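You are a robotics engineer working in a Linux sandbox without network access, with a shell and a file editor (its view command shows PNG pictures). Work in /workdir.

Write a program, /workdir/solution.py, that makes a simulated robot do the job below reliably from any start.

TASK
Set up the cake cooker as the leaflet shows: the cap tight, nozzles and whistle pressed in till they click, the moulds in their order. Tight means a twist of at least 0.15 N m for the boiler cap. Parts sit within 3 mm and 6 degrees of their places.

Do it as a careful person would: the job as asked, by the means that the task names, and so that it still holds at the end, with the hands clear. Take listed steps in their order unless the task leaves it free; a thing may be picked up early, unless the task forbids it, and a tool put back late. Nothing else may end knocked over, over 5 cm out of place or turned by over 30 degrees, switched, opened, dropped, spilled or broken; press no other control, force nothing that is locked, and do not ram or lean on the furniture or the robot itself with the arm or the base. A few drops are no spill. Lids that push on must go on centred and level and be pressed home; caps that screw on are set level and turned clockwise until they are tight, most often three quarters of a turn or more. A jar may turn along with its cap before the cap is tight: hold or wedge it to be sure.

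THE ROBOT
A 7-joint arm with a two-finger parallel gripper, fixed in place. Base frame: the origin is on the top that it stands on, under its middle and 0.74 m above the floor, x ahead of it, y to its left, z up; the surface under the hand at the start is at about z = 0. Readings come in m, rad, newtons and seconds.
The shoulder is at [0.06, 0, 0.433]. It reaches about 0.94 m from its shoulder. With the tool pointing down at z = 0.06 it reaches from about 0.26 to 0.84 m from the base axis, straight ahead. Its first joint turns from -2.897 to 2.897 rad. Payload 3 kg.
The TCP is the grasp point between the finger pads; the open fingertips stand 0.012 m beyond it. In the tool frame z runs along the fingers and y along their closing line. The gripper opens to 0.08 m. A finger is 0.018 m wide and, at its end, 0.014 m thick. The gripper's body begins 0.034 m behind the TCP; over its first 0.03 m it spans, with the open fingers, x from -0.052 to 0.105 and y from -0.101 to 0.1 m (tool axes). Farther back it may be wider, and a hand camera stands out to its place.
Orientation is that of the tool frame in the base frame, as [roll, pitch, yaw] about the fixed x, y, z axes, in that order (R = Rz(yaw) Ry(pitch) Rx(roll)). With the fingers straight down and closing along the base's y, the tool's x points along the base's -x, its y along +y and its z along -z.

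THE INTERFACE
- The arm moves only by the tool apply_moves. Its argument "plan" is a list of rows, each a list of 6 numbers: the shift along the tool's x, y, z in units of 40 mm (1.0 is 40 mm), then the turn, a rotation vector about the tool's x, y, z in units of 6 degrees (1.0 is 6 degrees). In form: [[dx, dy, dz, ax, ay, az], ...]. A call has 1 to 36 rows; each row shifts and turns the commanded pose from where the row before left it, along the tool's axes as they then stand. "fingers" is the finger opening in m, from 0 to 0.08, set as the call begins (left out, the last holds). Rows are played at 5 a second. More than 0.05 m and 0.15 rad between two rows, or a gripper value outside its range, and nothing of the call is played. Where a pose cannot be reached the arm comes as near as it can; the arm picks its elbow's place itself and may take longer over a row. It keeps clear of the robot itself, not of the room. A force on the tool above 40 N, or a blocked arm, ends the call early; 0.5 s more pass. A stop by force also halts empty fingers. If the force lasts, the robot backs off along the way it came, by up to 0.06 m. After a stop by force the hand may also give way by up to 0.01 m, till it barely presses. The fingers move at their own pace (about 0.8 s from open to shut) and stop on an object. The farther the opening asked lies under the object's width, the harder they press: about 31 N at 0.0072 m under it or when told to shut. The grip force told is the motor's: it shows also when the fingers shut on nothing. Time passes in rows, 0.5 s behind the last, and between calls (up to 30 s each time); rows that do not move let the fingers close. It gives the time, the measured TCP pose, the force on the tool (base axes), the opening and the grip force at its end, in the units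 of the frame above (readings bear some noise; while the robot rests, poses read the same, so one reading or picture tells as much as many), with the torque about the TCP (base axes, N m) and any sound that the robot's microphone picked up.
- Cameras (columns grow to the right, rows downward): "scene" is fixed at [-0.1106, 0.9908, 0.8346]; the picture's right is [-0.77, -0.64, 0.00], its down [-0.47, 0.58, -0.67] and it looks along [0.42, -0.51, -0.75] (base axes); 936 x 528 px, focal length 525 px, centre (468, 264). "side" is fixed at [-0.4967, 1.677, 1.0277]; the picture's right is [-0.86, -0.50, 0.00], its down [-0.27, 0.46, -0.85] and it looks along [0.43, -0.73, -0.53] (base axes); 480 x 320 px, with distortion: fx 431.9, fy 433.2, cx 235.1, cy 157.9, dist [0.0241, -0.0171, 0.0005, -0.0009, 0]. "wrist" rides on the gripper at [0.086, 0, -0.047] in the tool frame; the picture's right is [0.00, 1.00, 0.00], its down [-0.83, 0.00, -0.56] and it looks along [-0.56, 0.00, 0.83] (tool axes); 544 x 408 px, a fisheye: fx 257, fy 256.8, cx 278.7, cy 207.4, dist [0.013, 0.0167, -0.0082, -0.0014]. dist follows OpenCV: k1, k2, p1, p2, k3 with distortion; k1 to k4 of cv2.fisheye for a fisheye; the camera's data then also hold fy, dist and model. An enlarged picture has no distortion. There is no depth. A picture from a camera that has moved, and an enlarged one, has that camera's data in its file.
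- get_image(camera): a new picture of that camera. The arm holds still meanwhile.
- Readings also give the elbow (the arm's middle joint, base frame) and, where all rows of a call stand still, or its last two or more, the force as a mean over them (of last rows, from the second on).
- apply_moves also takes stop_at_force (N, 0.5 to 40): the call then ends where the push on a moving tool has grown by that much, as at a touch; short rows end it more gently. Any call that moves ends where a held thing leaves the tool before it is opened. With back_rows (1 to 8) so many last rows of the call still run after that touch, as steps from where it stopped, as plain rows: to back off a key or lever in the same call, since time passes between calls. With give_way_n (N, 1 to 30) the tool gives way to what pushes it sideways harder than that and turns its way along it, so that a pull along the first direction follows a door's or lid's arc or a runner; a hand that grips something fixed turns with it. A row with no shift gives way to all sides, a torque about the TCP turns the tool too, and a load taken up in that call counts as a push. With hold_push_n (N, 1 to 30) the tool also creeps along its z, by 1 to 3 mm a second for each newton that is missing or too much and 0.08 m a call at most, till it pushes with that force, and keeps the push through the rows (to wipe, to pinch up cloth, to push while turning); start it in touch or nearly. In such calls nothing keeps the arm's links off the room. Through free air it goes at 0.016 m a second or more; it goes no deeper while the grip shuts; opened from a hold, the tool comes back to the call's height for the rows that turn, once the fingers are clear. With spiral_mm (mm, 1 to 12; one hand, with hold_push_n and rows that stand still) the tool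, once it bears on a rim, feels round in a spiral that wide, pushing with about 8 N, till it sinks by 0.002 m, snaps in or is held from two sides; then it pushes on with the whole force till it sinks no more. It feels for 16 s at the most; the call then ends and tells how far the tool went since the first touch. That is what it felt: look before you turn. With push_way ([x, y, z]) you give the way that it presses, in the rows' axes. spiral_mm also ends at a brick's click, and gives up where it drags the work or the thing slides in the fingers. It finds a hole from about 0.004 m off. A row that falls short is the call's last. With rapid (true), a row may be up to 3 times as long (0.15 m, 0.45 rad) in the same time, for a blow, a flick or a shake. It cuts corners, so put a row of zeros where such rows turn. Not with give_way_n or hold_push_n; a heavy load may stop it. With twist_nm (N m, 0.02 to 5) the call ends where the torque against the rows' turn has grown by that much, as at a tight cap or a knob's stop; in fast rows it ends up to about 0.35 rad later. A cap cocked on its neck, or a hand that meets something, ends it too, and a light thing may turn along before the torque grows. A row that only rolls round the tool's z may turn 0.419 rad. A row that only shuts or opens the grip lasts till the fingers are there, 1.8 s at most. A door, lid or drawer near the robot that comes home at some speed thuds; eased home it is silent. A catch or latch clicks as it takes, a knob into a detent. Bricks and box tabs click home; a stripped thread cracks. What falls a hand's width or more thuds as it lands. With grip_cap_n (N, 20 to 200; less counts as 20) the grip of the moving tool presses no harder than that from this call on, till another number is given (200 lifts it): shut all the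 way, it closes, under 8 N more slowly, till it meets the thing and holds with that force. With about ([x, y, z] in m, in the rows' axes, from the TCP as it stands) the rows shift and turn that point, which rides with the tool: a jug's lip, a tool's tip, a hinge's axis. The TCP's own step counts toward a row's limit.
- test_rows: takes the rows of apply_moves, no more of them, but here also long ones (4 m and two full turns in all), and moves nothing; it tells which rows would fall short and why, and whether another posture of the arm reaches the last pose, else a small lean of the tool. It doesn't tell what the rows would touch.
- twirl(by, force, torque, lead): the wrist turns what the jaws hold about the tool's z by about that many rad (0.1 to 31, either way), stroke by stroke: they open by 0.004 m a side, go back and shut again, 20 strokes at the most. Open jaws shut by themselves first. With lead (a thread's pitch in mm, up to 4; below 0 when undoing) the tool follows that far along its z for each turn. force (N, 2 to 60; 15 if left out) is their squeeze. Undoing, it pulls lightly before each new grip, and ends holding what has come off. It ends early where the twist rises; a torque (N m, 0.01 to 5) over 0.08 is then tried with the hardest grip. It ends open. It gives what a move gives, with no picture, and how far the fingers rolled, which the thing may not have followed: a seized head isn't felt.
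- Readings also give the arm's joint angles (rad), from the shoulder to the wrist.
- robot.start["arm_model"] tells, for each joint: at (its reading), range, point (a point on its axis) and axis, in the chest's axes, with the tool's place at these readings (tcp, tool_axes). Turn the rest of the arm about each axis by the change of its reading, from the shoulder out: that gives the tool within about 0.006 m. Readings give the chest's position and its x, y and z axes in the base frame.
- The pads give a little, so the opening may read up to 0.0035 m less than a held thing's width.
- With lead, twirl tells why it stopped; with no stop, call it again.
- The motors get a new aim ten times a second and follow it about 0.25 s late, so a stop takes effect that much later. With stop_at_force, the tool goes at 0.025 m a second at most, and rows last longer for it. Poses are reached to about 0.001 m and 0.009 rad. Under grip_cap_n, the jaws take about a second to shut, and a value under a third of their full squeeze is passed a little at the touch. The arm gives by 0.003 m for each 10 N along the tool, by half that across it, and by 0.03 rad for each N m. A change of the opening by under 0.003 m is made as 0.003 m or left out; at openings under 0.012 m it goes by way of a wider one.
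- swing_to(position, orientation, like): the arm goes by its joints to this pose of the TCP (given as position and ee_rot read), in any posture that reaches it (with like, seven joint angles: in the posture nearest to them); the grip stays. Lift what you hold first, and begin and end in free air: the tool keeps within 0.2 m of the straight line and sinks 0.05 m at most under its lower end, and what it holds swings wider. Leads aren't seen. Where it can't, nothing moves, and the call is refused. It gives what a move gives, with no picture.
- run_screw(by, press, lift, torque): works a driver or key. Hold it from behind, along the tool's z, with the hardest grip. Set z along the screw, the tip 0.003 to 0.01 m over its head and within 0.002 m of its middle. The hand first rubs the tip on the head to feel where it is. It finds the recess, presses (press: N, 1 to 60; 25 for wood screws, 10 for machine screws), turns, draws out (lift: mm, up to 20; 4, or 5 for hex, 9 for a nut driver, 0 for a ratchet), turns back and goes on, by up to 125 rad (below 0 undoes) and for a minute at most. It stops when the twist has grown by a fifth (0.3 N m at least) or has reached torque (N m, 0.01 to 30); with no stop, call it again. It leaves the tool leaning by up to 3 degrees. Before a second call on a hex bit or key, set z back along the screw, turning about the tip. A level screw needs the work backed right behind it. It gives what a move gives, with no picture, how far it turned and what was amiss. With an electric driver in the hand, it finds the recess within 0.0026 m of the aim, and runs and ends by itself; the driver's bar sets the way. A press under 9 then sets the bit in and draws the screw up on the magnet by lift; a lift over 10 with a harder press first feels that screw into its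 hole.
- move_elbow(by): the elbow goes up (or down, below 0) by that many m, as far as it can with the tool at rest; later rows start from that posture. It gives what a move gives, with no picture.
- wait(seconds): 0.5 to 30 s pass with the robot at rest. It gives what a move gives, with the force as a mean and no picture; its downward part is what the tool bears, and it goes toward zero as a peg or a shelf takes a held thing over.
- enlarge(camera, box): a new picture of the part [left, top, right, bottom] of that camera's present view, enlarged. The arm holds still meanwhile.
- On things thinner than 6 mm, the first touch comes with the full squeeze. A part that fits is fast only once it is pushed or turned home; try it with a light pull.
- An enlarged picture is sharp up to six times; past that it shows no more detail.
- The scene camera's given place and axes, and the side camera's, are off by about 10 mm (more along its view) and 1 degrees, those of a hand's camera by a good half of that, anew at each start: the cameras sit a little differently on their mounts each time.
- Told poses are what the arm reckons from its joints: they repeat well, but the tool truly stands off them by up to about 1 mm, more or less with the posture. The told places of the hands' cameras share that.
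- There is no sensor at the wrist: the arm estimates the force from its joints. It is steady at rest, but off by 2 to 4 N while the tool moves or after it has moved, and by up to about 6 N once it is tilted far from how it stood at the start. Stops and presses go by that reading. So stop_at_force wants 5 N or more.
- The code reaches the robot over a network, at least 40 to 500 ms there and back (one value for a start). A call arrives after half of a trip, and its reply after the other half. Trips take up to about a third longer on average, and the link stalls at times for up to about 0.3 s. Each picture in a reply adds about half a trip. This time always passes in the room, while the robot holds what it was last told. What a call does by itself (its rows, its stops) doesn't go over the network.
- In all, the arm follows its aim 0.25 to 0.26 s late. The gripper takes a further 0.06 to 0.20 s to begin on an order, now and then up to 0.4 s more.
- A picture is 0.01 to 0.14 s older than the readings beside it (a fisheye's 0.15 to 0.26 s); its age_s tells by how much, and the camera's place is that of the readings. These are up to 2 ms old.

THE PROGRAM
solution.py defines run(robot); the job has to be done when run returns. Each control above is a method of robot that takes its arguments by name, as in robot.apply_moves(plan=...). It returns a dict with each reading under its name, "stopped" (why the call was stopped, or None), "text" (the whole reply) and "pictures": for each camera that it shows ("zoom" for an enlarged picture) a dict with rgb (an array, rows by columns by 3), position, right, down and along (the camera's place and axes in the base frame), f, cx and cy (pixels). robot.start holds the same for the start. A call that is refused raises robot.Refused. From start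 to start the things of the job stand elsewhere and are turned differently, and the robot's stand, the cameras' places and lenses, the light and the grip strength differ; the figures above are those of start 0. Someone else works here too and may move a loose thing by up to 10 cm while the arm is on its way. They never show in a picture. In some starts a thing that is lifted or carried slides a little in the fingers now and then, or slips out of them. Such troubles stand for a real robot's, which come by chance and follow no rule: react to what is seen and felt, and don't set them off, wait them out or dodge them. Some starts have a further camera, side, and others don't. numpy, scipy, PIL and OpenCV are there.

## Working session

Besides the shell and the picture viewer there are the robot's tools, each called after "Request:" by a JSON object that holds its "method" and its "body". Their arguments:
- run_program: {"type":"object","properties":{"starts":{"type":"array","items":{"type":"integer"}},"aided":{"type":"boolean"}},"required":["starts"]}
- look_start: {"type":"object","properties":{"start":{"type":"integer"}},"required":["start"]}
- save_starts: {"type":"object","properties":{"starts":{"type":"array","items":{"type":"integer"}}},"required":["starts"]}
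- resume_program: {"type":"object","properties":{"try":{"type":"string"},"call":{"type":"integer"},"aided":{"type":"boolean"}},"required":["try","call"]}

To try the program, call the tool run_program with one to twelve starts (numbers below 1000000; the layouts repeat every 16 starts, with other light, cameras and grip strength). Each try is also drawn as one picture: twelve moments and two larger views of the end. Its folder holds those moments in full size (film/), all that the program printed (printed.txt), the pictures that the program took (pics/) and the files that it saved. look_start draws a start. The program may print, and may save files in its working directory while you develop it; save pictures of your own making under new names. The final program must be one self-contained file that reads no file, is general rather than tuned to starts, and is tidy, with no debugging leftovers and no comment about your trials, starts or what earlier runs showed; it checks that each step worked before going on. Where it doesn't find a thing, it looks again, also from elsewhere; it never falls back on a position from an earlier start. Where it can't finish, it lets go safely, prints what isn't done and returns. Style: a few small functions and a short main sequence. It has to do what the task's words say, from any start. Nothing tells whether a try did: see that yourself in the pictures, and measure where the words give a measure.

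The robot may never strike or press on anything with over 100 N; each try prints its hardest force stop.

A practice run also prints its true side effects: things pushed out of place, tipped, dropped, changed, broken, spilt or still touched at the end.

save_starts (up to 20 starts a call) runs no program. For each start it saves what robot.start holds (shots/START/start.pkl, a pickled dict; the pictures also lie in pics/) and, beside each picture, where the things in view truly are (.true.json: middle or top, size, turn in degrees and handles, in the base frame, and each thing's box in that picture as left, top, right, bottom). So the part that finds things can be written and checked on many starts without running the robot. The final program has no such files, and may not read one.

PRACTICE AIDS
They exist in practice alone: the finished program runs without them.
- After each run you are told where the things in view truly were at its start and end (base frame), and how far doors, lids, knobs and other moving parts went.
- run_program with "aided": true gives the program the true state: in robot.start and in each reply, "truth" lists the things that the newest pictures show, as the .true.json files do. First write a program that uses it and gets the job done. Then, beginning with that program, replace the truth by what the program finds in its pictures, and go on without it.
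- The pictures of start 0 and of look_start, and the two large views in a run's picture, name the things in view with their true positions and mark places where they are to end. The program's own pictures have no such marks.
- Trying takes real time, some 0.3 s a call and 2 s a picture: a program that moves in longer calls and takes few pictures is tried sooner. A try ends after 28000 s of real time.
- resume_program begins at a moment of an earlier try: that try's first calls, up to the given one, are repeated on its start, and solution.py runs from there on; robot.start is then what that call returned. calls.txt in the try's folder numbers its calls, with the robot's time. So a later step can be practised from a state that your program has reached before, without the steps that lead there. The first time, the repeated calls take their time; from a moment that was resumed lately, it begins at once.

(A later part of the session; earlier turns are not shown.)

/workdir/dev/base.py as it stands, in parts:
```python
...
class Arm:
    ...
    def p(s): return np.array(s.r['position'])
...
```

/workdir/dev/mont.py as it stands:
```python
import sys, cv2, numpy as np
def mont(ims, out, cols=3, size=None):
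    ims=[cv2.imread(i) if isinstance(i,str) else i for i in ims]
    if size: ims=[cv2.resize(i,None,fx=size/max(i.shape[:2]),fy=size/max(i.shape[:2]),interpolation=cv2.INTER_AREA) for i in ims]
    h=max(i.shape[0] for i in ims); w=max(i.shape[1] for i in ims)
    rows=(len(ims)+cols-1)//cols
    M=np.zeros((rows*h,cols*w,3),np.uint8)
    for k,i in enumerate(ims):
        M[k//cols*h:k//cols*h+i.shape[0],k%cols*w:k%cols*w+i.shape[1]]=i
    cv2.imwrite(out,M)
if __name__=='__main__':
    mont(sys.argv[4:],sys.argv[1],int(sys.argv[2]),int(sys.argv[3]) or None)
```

View /workdir/dev/m.png

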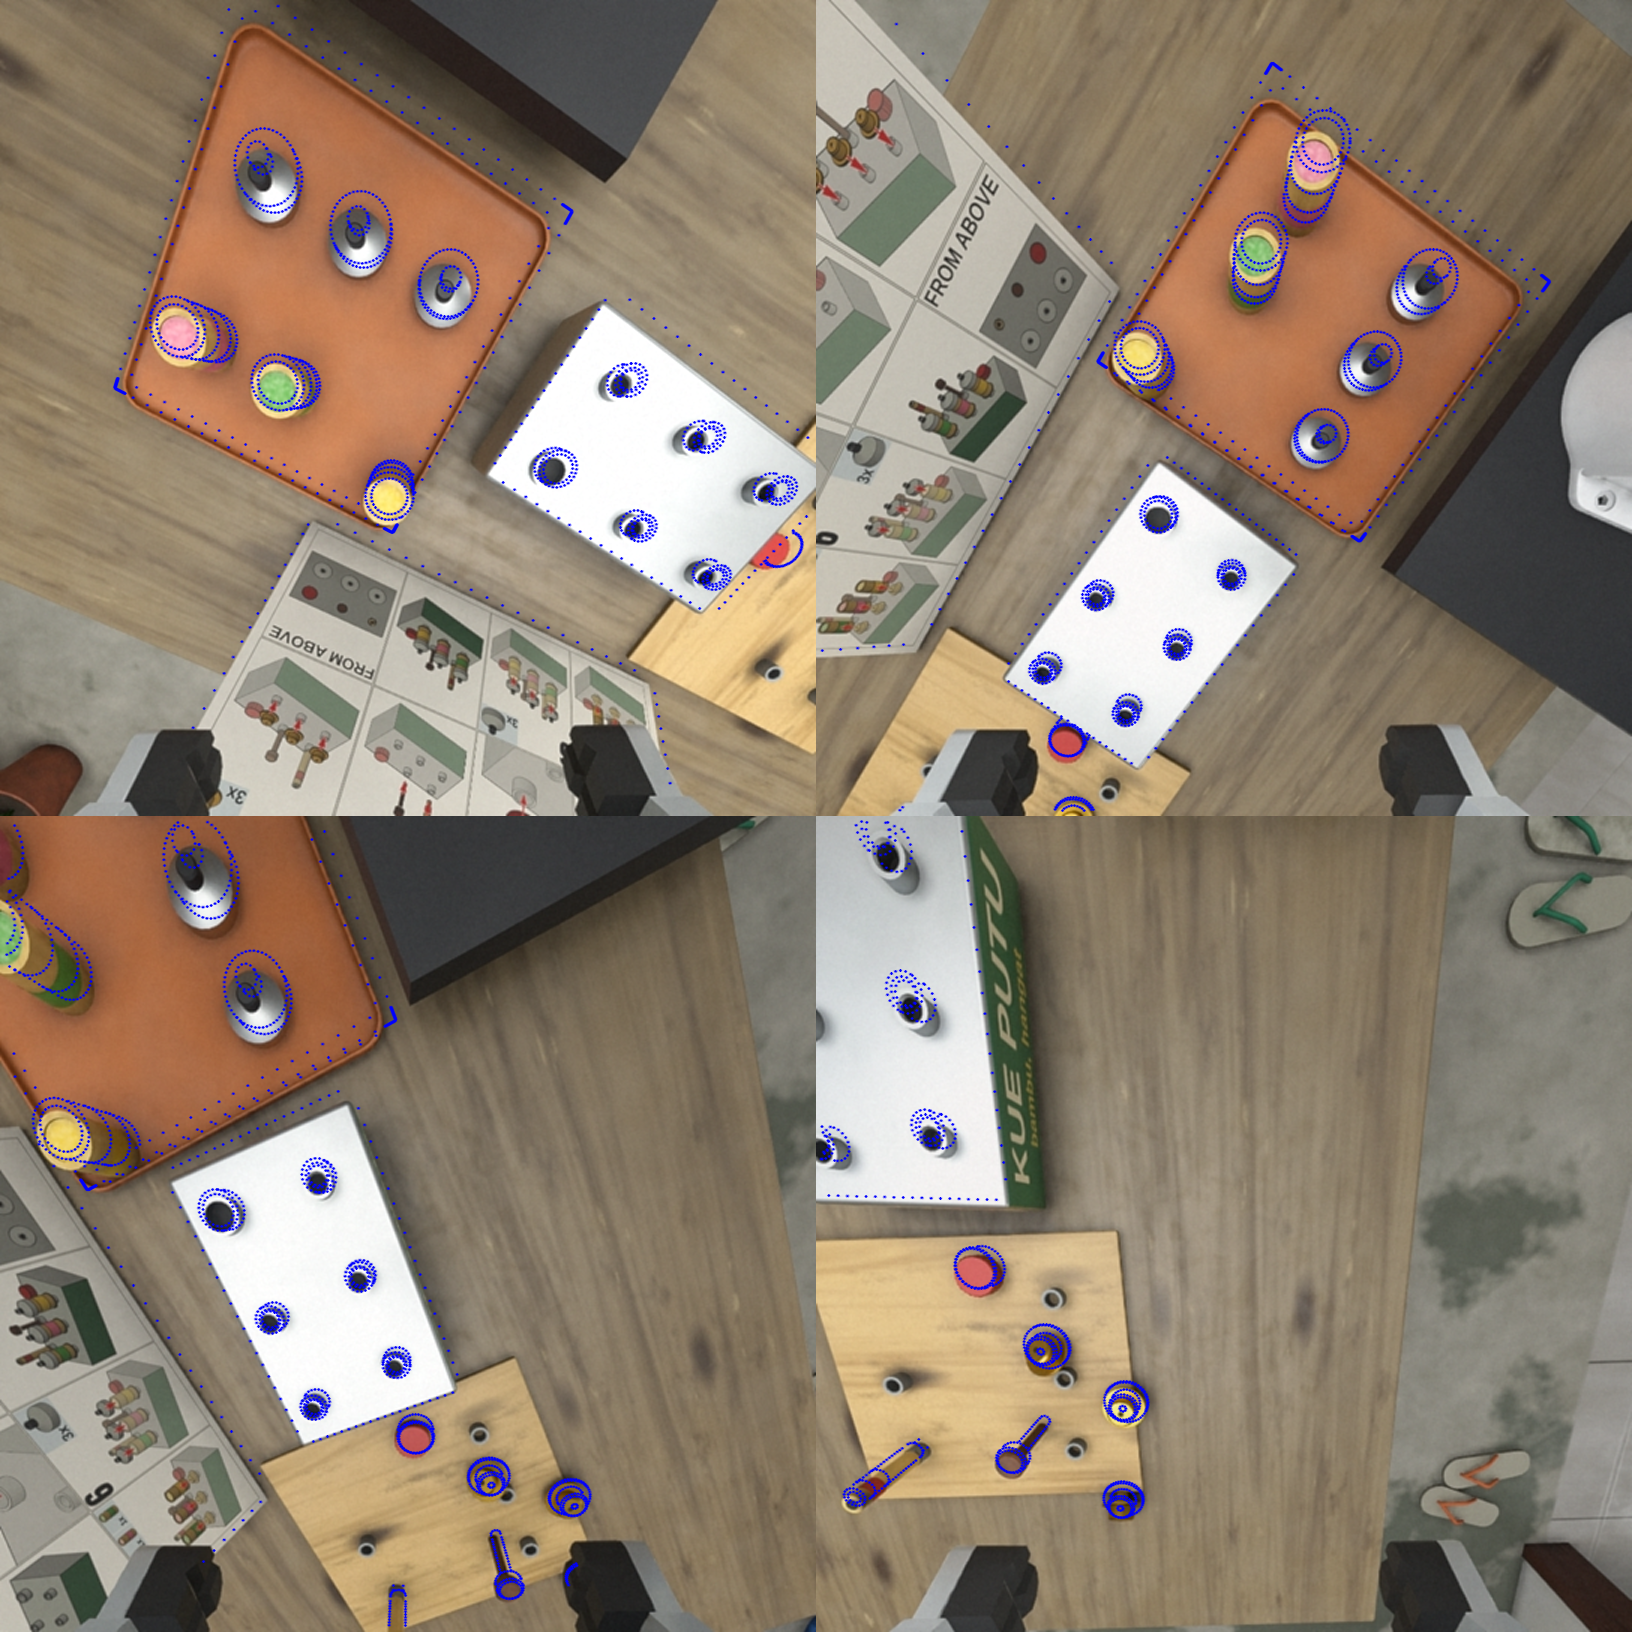

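```bash
cd /workdir; cat > dev/t3.py <<'EOF'
exec(open('/workdir/dev/lib.py').read())
L=pickle.load(open('/workdir/runs/004_start0/log.pkl','rb'))
print(np.array([l['R'].T@(l['pic']['position']-l['p'])/MM for l in L]).round(1).T)
print(np.array([l['R'].T@(l['pic']['along']) for l in L]).mean(0))
for f in sorted(glob.glob('/workdir/runs/006*/survey.pkl'))[:3]:
    D=pickle.load(open(f,'rb'))
    print([ (Rotation.from_euler('xyz',v['r']['ee_rot']).as_matrix().T@(v['zoom']['position']-v['r']['position'])/MM).round(1).tolist() for v in D['views']])
ps=[]
for n in ('003','004','006'):
    j=json.load(open(f'/workdir/runs/003_start0/pics/{n}_zoom.json')); j['g']=cv2.imread(f'/workdir/runs/003_start0/pics/{n}_zoom.png',0).astype(np.float32); ps.append(j)
for a,b in ((0,1),(2,0)):
    A,B=ps[a],ps[b]; s=B['f']/A['f']; X,Y=np.meshgrid(np.arange(544.),np.arange(544.))
    RA,RB=(np.array([p['right'],p['down'],p['along']]) for p in (A,B))
    d=np.dstack([(X-B['cx'])/B['f'],(Y-B['cy'])/B['f'],X*0+1])@RB@RA.T
    w=cv2.remap(A['g'],np.float32(A['cx']+A['f']*d[...,0]/d[...,2]),np.float32(A['cy']+A['f']*d[...,1]/d[...,2]),cv2.INTER_CUBIC)
    M=np.eye(2,3,dtype=np.float32); cv2.findTransformECC(cv2.GaussianBlur(B['g'],(0,0),s*0.8),w,M,cv2.MOTION_TRANSLATION)
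    print('scale',s,'shift',M[:,2],'expected if half-pixel',-0.5*(s-1))
EOF
python3 dev/t3.py
```

```text
[[ 85.7  85.5  85.1  85.6  85.3  85.5  84.9  85.1  85.6  85.5  85.3  85.5
   85.   86.   85.9  85.4  86.2  86.   85.2  86.   86. ]
 [  0.1   0.4  -0.1  -0.   -0.1   0.3   0.4   0.1  -0.4  -0.5   0.2  -0.4
    0.3  -0.1  -0.3   0.2   0.2  -0.2   0.1  -0.4  -0.5]
 [-46.9 -46.5 -46.8 -46.7 -47.1 -46.7 -46.8 -46.6 -46.3 -46.3 -46.7 -46.9
  -46.9 -46.7 -46.4 -46.8 -46.2 -46.6 -46.7 -46.7 -46.7]]
[-5.62602460e-01 -2.56189839e-04  8.26735366e-01]
[[85.8, 0.3, -46.5], [85.7, -0.1, -46.6], [85.3, 0.0, -46.8], [85.2, 0.4, -47.1], [85.4, 0.2, -46.9]]
[[85.6, 0.3, -46.7], [85.7, 0.3, -46.5], [85.0, 0.1, -46.9], [85.5, 0.5, -46.5], [85.5, 0.4, -46.8]]
[[84.7, -0.1, -46.3], [85.0, -0.4, -46.1], [85.2, 0.0, -45.7], [85.1, -0.1, -45.6], [85.5, -0.1, -45.7]]
scale 3.3224043715846996 shift [-0.7594201  -0.42296058] expected if half-pixel -1.1612021857923498
scale 3.4637223974763405 shift [-0.9581083 -0.4419071] expected if half-pixel -1.2318611987381702
```

```bash
cd /workdir; ls; ls src dev runs; cat src/a_geometry.py src/b_shapes.py
```

```text
dev
pics
runs
shots
solution.py
src
start0
dev:
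base.py
handpic.py
lib.py
m.png
m2.png
meas.py
mont.py
prof.py
prof2.py
sheet0.png
sheet1.png
sheet2.png
sheet3.png
t1.py
t2.py
t3.py
warp.py

runs:
002_start0
003_start0
004_start0
005_start3
006_start16
006_start18
006_start23
006_start24
006_start25
006_start28
006_start29
006_start36

src:
a_geometry.py
b_shapes.py
c_vision.py
"""Sets up the cake cooker as its leaflet shows.

Every part is a solid of revolution. The hand camera finds the parts by fitting their outlines
to its pictures; a small model of hand, arm and table picks grips that touch nothing else.
Lengths are in metres, but the tables of sizes are in millimetres.
"""
import functools
import itertools

import cv2
import numpy as np
from scipy.spatial.transform import Rotation

MM = 0.001
UP = np.array([0.0, 0.0, 1.0])


class Trouble(Exception):
    """A step did not work out."""


# ---------------------------------------------------------------- geometry

def unit(v):
    return v / np.maximum(np.linalg.norm(v, axis=-1, keepdims=True), 1e-12)


def turn(vector):
    return Rotation.from_rotvec(vector).as_matrix()


def heading(yaw):
    return np.stack([np.cos(yaw), np.sin(yaw), np.zeros_like(yaw)], -1)


def angle_between(a, b):
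    return np.degrees(np.arccos(np.clip(np.sum(a * b, -1), -1, 1)))


def frame_about(axis, toward):
    """Axes (as columns) with z along axis and x as near to toward as can be."""
    y = unit(np.cross(axis, toward + np.array([1e-7, 2e-7, 3e-7])))
    return np.stack([np.cross(y, axis), y, axis + 0 * y], -1)


class Pose:
    """A place and a set of axes (the columns of R)."""

    def __init__(self, p, R):
        self.p, self.R = np.array(p, float), np.array(R, float)

    def __matmul__(self, other):
        return Pose(self.out(other.p), self.R @ other.R)

    def inverse(self):
        return Pose(-self.p @ self.R, self.R.T)

    def out(self, points):
        return points @ self.R.T + self.p

    def into(self, points):
        return (points - self.p) @ self.R

    def shifted(self, by):
        return Pose(self.p + by, self.R)

    @property
    def axis(self):
        return self.R[:, 2]


class Box:
    """A block between two corners (mm)."""

    def __init__(self, low, high):
        self.low, self.high = np.minimum(low, high) * MM, np.maximum(low, high) * MM
        self.middle = (self.low + self.high) / 2
        self.reach = np.linalg.norm(self.high - self.middle)

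    def distance(self, points):
        d = np.abs(points - self.middle) - (self.high - self.middle)
        return np.linalg.norm(np.maximum(d, 0), axis=-1) + np.minimum(d.max(-1), 0)

    def hides(self, points, eye):
        ray = eye - points + 1e-9
        a, b = (self.low - points) / ray, (self.high - points) / ray
        enter, leave = np.minimum(a, b).max(-1), np.maximum(a, b).min(-1)
        return (leave > np.maximum(enter, MM / np.linalg.norm(ray, axis=-1))) & (enter < 1)

    def skin(self, step):
        """Points spread over the faces."""
        ticks = [np.linspace(a, b, int((b - a) / step) + 2) for a, b in zip(self.low, self.high)]
        grid = np.stack(np.meshgrid(*ticks), -1).reshape(-1, 3)
        return grid[self.distance(grid) > -1e-6]

    def outline(self, eye):
        """Points on the rim of the top face, and the rim's direction there."""
        (x0, y0, _), (x1, y1, z) = self.low, self.high
        corners = np.array([[x0, y0, z], [x1, y0, z], [x1, y1, z], [x0, y1, z]])
        sides = np.roll(corners, -1, 0) - corners
        share = np.linspace(0.06, 0.94, 20)[:, None, None]
        return (corners + share * sides).reshape(-1, 3), np.tile(unit(sides), (20, 1))


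class Lathe:
    """A solid of revolution about z, from its (radius, height) profile in mm.

    rings are the circles that show as edges; paint tells the colour of some circles on its skin.
    """
    CELL = 0.25 * MM
    BORDER = 0.06

    def __init__(self, profile, rings, paint=()):
        self.profile, self.rings = np.array(profile) * MM, np.array(rings) * MM
        self.paint = [(r * MM, h * MM, colour) for r, h, colour in paint]
        self.radius, self.height = self.profile.max(0)
        self.middle = UP * self.height / 2
        self.reach = np.hypot(self.radius, self.height / 2)
        size = (np.array([self.height + 2 * self.BORDER, self.radius + self.BORDER]) / self.CELL)
        solid = np.zeros(size.astype(int), np.uint8)
        corners = np.round((self.profile + [0, self.BORDER]) / self.CELL).astype(np.int32)
        cv2.fillPoly(solid, [corners], 1)
        outside, inside = (cv2.distanceTransform(m, cv2.DIST_L2, 0) for m in (1 - solid, solid))
        self.field = (outside - np.maximum(inside - 1, 0)) * self.CELL

    def distance(self, points):
        row = ((points[..., 2] + self.BORDER) / self.CELL + 0.5).astype(int)
        column = (np.hypot(points[..., 0], points[..., 1]) / self.CELL + 0.5).astype(int)
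        return self.field[row.clip(0, self.field.shape[0] - 1), column.clip(0, self.field.shape[1] - 1)]

    def hides(self, points, eye):
        ray = unit(eye - points)
        nearest = np.sum((self.middle - points) * ray, -1, keepdims=True)
        steps = np.maximum(nearest + np.arange(-self.reach, self.reach, MM), 0)
        return (self.distance(points[:, None] + ray[:, None] * steps[..., None]) < -0.2 * MM).any(1)

    def skin(self, step):
        heights = np.linspace(0, self.height, int(self.height / step) + 2)
        circles = [(r, h) for r, h in self.profile if r > 0]
        circles += [(self.radius_at(h), h) for h in heights]
        return np.vstack([circle(r, h, step)[0] for r, h in circles])

    def radius_at(self, height):
        inside = np.flatnonzero(self.field[int(round((height + self.BORDER) / self.CELL))] <= 0)
        return inside.max() * self.CELL if len(inside) else 0.0

    def outline(self, eye):
        """The points on edges and flanks that show from eye, and the edges' directions there."""
        lines = [circle(r, h, 3 * MM) for r, h in self.rings]
        lines += [line for a, b in zip(self.profile, self.profile[1:]) for line in flanks(a, b, eye)]
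        points, ways = (np.vstack(column) for column in zip(*lines))
        shown = ~self.hides(points, eye)
        return points[shown], ways[shown]

    def patches(self, eye):
        """The painted points that show from eye, and their colours."""
        circles = [circle(r, h, 8 * MM)[0] for r, h, _ in self.paint]
        colours = np.repeat([colour for _, _, colour in self.paint], [len(c) for c in circles])
        points = np.vstack(circles)
        shown = ~self.hides(points, eye)
        return points[shown], colours[shown]


def circle(radius, height, step):
    around = np.linspace(0, 2 * np.pi, max(8, int(2 * np.pi * radius / step)), endpoint=False)
    return radius * heading(around) + height * UP, heading(around + np.pi / 2)


def flanks(start, end, eye):
    """The two lines along which a rising stretch of a profile turns away from eye."""
    (r0, h0), (dr, dh) = start, end - start
    if dh < 4 * MM:
        return []
    cosine = (r0 + dr / dh * (eye[2] - h0)) / max(np.hypot(eye[0], eye[1]), 1e-6)
    if abs(cosine) > 0.95:
        return []
    share = np.linspace(0.1, 0.9, max(2, int(dh * np.sqrt(1 - eye[2] ** 2 / (eye @ eye)) / (3 * MM))))[:, None]
    lines = []
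    for side in (-1, 1):
        out = heading(np.arctan2(eye[1], eye[0]) + side * np.arccos(cosine))
        way = dr * out + dh * UP
        lines.append((r0 * out + h0 * UP + share * way, np.tile(unit(way), (len(share), 1))))
    return lines


class Thing:
    """A shape at a pose."""

    def __init__(self, kind, shape, pose):
        self.kind, self.shape, self.pose = kind, shape, pose

    def at(self, pose):
        return Thing(self.kind, self.shape, pose)

    @property
    def middle(self):
        return self.pose.out(self.shape.middle)

    @property
    def tilt(self):
        return angle_between(self.pose.axis, UP)

    def distance(self, points):
        return self.shape.distance(self.pose.into(points))

    def hides(self, points, eye):
        ray = unit(eye - points)
        near = np.linalg.norm(np.cross(self.middle - points, ray), axis=-1) < self.shape.reach
        if near.any():
            near[near] = self.shape.hides(self.pose.into(points[near]), self.pose.into(eye))
        return near

    def outline(self, eye):
        points, ways = self.shape.outline(self.pose.into(eye))
        return self.pose.out(points), ways @ self.pose.R.T


class Group:
    """Things that make one rigid shape; paint is a list of (points in mm, colour)."""

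    def __init__(self, members, paint=()):
        self.members, self.paint = list(members), paint
        self.middle = self.members[0].middle
        self.reach = max(np.linalg.norm(m.middle - self.middle) + m.shape.reach for m in self.members)

    def distance(self, points):
        return np.min([m.distance(points) for m in self.members], 0)

    def hides(self, points, eye):
        return np.any([m.hides(points, eye) for m in self.members], 0)

    def outline(self, eye):
        points, ways = (np.vstack(column) for column in zip(*(m.outline(eye) for m in self.members)))
        shown = ~self.hides(points + MM * unit(eye - points), eye)
        return points[shown], ways[shown]

    def patches(self, eye):
        return (np.vstack([points for points, _ in self.paint]) * MM,
                np.repeat([colour for _, colour in self.paint], [len(points) for points, _ in self.paint]))


# ---------------------------------------------------------------- what the things look like

RED, GREEN, PINK, YELLOW, BRASS, WOOD, BROWN, DARK, GREY, ORANGE = (1 << bit for bit in range(10))
TINTED = RED | GREEN | PINK | YELLOW | BRASS | WOOD | BROWN | ORANGE


def mould(colour):
    return Lathe([(0, 18), (15, 18), (15, 0), (20, 0), (20, 68), (15, 68), (15, 66), (0, 66)],
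                 [(19.9, 0), (20.2, 16), (20.2, 42), (19.9, 68), (15, 68)],
                 [(4, 66, colour), (10, 66, colour), (20.3, 22, colour), (20.3, 36, colour),
                  (20, 55, WOOD | BRASS | BROWN)])


def socket(outer, inner, chamfer, height, floor):
    mouth = [(inner + chamfer, height), (inner, height - chamfer)][:2 if chamfer else 1]
    return Lathe([(0, 0), (outer, 0), (outer, height), *mouth, (inner, floor), (0, floor)],
                 [(outer, 0), (outer, height), *mouth])


SHAPES = {
    "cap": Lathe([(0, 15), (15.5, 15), (15.5, 0), (18.4, 0), (18.4, 17), (17.4, 18), (0, 18)],
                 [(15.5, 0), (18.4, 0), (18.4, 17), (17.4, 18)],
                 [(6, 18, RED), (13, 18, RED), (18.4, 9, RED | BROWN), (8, 15, RED | BROWN)]),
    "pusher": Lathe([(0, 0), (4.5, 0), (5.5, 1), (5.5, 70), (11, 70), (13, 72), (13, 82), (11, 84), (0, 84)],
                    [(5.5, 0.5), (12.9, 72), (12.9, 82), (11, 84)],
                    [(5.5, h, BROWN) for h in (10, 25, 40, 55)] + [(13, 77, BROWN), (6, 84, BROWN | RED | GREY)]),
    "whistle": Lathe([(0, 0), (5, 0), (6, 1), (6, 18), (9, 18), (9, 100), (0, 100)],
                     [(9, 18), (9.3, 70), (9.3, 88), (9, 100), (5.5, 100.3)],
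                     [(9.3, 74, RED), (9.3, 79, RED), (9.3, 84, RED), (9, 45, WOOD | BRASS), (2, 100.3, DARK | GREY)]),
    "nozzle": Lathe([(0, 0), (5, 0), (6, 1), (6, 12), (21.7, 12), (21.7, 15), (14.1, 15), (14.1, 28),
                     (12.1, 30), (0, 30)],
                    [(6, 1), (21.7, 12), (21.7, 15), (14.1, 15), (14.1, 28), (12.1, 30), (3, 30.3)],
                    [(18, 15, BRASS), (14.1, 22, BRASS), (8, 30, BRASS), (14, 12, BRASS)]),
    "lid": Lathe([(0, 13), (22, 13), (22, 0), (23.8, 0), (23.8, 14), (7.5, 24), (7.5, 35.5), (6, 37), (0, 37)],
                 [(23.8, 0), (23.8, 14), (7.5, 24), (7.5, 35.5)],
                 [(19, 17, GREY), (12, 21.3, GREY), (7.5, 30, DARK), (3, 37, DARK | GREY), (10, 13, GREY | DARK)]),
    "green mould": mould(GREEN),
    "pink mould": mould(PINK),
    "yellow mould": mould(YELLOW),
}
MOULDS = {GREEN: "green mould", PINK: "pink mould", YELLOW: "yellow mould"}
COUNTS = {"nozzle": 3, "lid": 3}

# The tilts (degrees) at which a part can come to rest.
RESTS = {"cap": (0, 90, 180), "pusher": (0, 84, 180), "whistle": (0, 90), "nozzle": (0, 35, 120, 180),
         "lid": (0, 90, 128), **{kind: (0, 90, 180) for kind in MOULDS.values()}}


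def member(shape, x=0, y=0, z=0, R=np.eye(3)):
    return Thing("member", shape, Pose(np.array([x, y, z]) * MM, R))


def spread(xs, ys, z):
    return np.array([(x, y, z) for x in xs for y in ys], float)


def around(x, y, z):
    """Points just outside a rectangle."""
    return np.vstack([spread([-x, x], [-0.6 * y, 0, 0.6 * y], z), spread([-0.6 * x, 0, 0.6 * x], [-y, y], z)])


# The boiler's x runs from left to right as the leaflet shows it, its y to the back.
BOILER_TOP, SOCKET_TOP = 85, 99
NECK, PUSHER_SOCKET, WHISTLE_SOCKET = (80, 44), (-5, 46), (-85, 46)
NOZZLE_SOCKETS = [(-75, -32), (0, -32), (75, -32)]
BOILER = Group([member(Box((-119.5, -74.5, 0), (119.5, 74.5, BOILER_TOP))),
                member(socket(13.9, 10.9, 0, 14, 1), *NECK, BOILER_TOP)]
               + [member(socket(10.9, 6.5, 1.5, 14, 1), *at, BOILER_TOP)
                  for at in [PUSHER_SOCKET, WHISTLE_SOCKET, *NOZZLE_SOCKETS]],
               [(spread([-105, -40, 40, 105], [-60, 5, 62], BOILER_TOP), GREY),
                (around(140, 95, BOILER_TOP), TINTED)])

BOARD = Group([member(Box((-140, -150, 0), (140, 150, 9)))]
              + [member(socket(9.7, 6.5, 1, 16, 0), *at, 9)
                 for at in [(-80, -85), (0, -85), (80, -85), (0, 85), (-80, 85)]])

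TRAY = Group([member(Box((-140, -150, 0), (140, 150, 4)))]
             + [member(Box((x - 5, -150, 0), (x + 5, 150, 13))) for x in (-135, 135)]
             + [member(Box((-140, y - 5, 0), (140, y + 5, 13))) for y in (-145, 145)],
             [(spread([-120, -40, 40, 120], [-130, 0, 130], 4), ORANGE), (around(160, 170, 4), 0xFFFF ^ ORANGE)])

# The leaflet's face leans back from its foot; on the face, x runs to the right and y upwards.
FACE = Pose([0, 0, 0.002], turn([np.radians(62), 0, 0]))
LEAFLET = Group([Thing("member", Box((-210, 0, -3), (210, 300, 0)), FACE),
                 member(Box((-210, 30, 0), (210, 193, 3))), member(Box((-100, 110, 0), (100, 150, 200)))],
                [(FACE.out(spread([-195, -104, 0, 104, 195], [18, 130, 285], 0) * MM) / MM, GREY),
                 (spread([-190, -95, 0, 95, 190], [-20], 0), TINTED),
                 (spread([-235, 235], [10, 50], 0), TINTED)])

ROBOT_STAND = member(Group([member(Box((-195, -150, 0), (160, 222, 100))),
                            member(Box((-205, 140, 0), (-125, 222, 1200)))]))


@functools.cache
def hand_boxes(opening_mm):
    """The gripper in the tool frame: body, rear housing, camera and bracket, wrist, fingers."""
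    half = opening_mm / 2
    fixed = [Box((-22, -103, -34), (22, 103, -75)), Box((-32, -103, -75), (32, 108, -125)),
             Box((-53, -18, -43), (-28, 18, -83)), Box((70, -20, -40), (114, 20, -85)),
             Box((30, -8, -62), (75, 8, -100)), Box((-45, -90, -125), (45, 100, -160))]
    steps = [(12, -8, 9, 14), (-8, -20, 10, 21), (-20, -34, 10.5, 26)]
    return fixed + [Box((-wide, side * half, z0), (wide, side * (half + thick), z1))
                    for side in (-1, 1) for z0, z1, wide, thick in steps]
```

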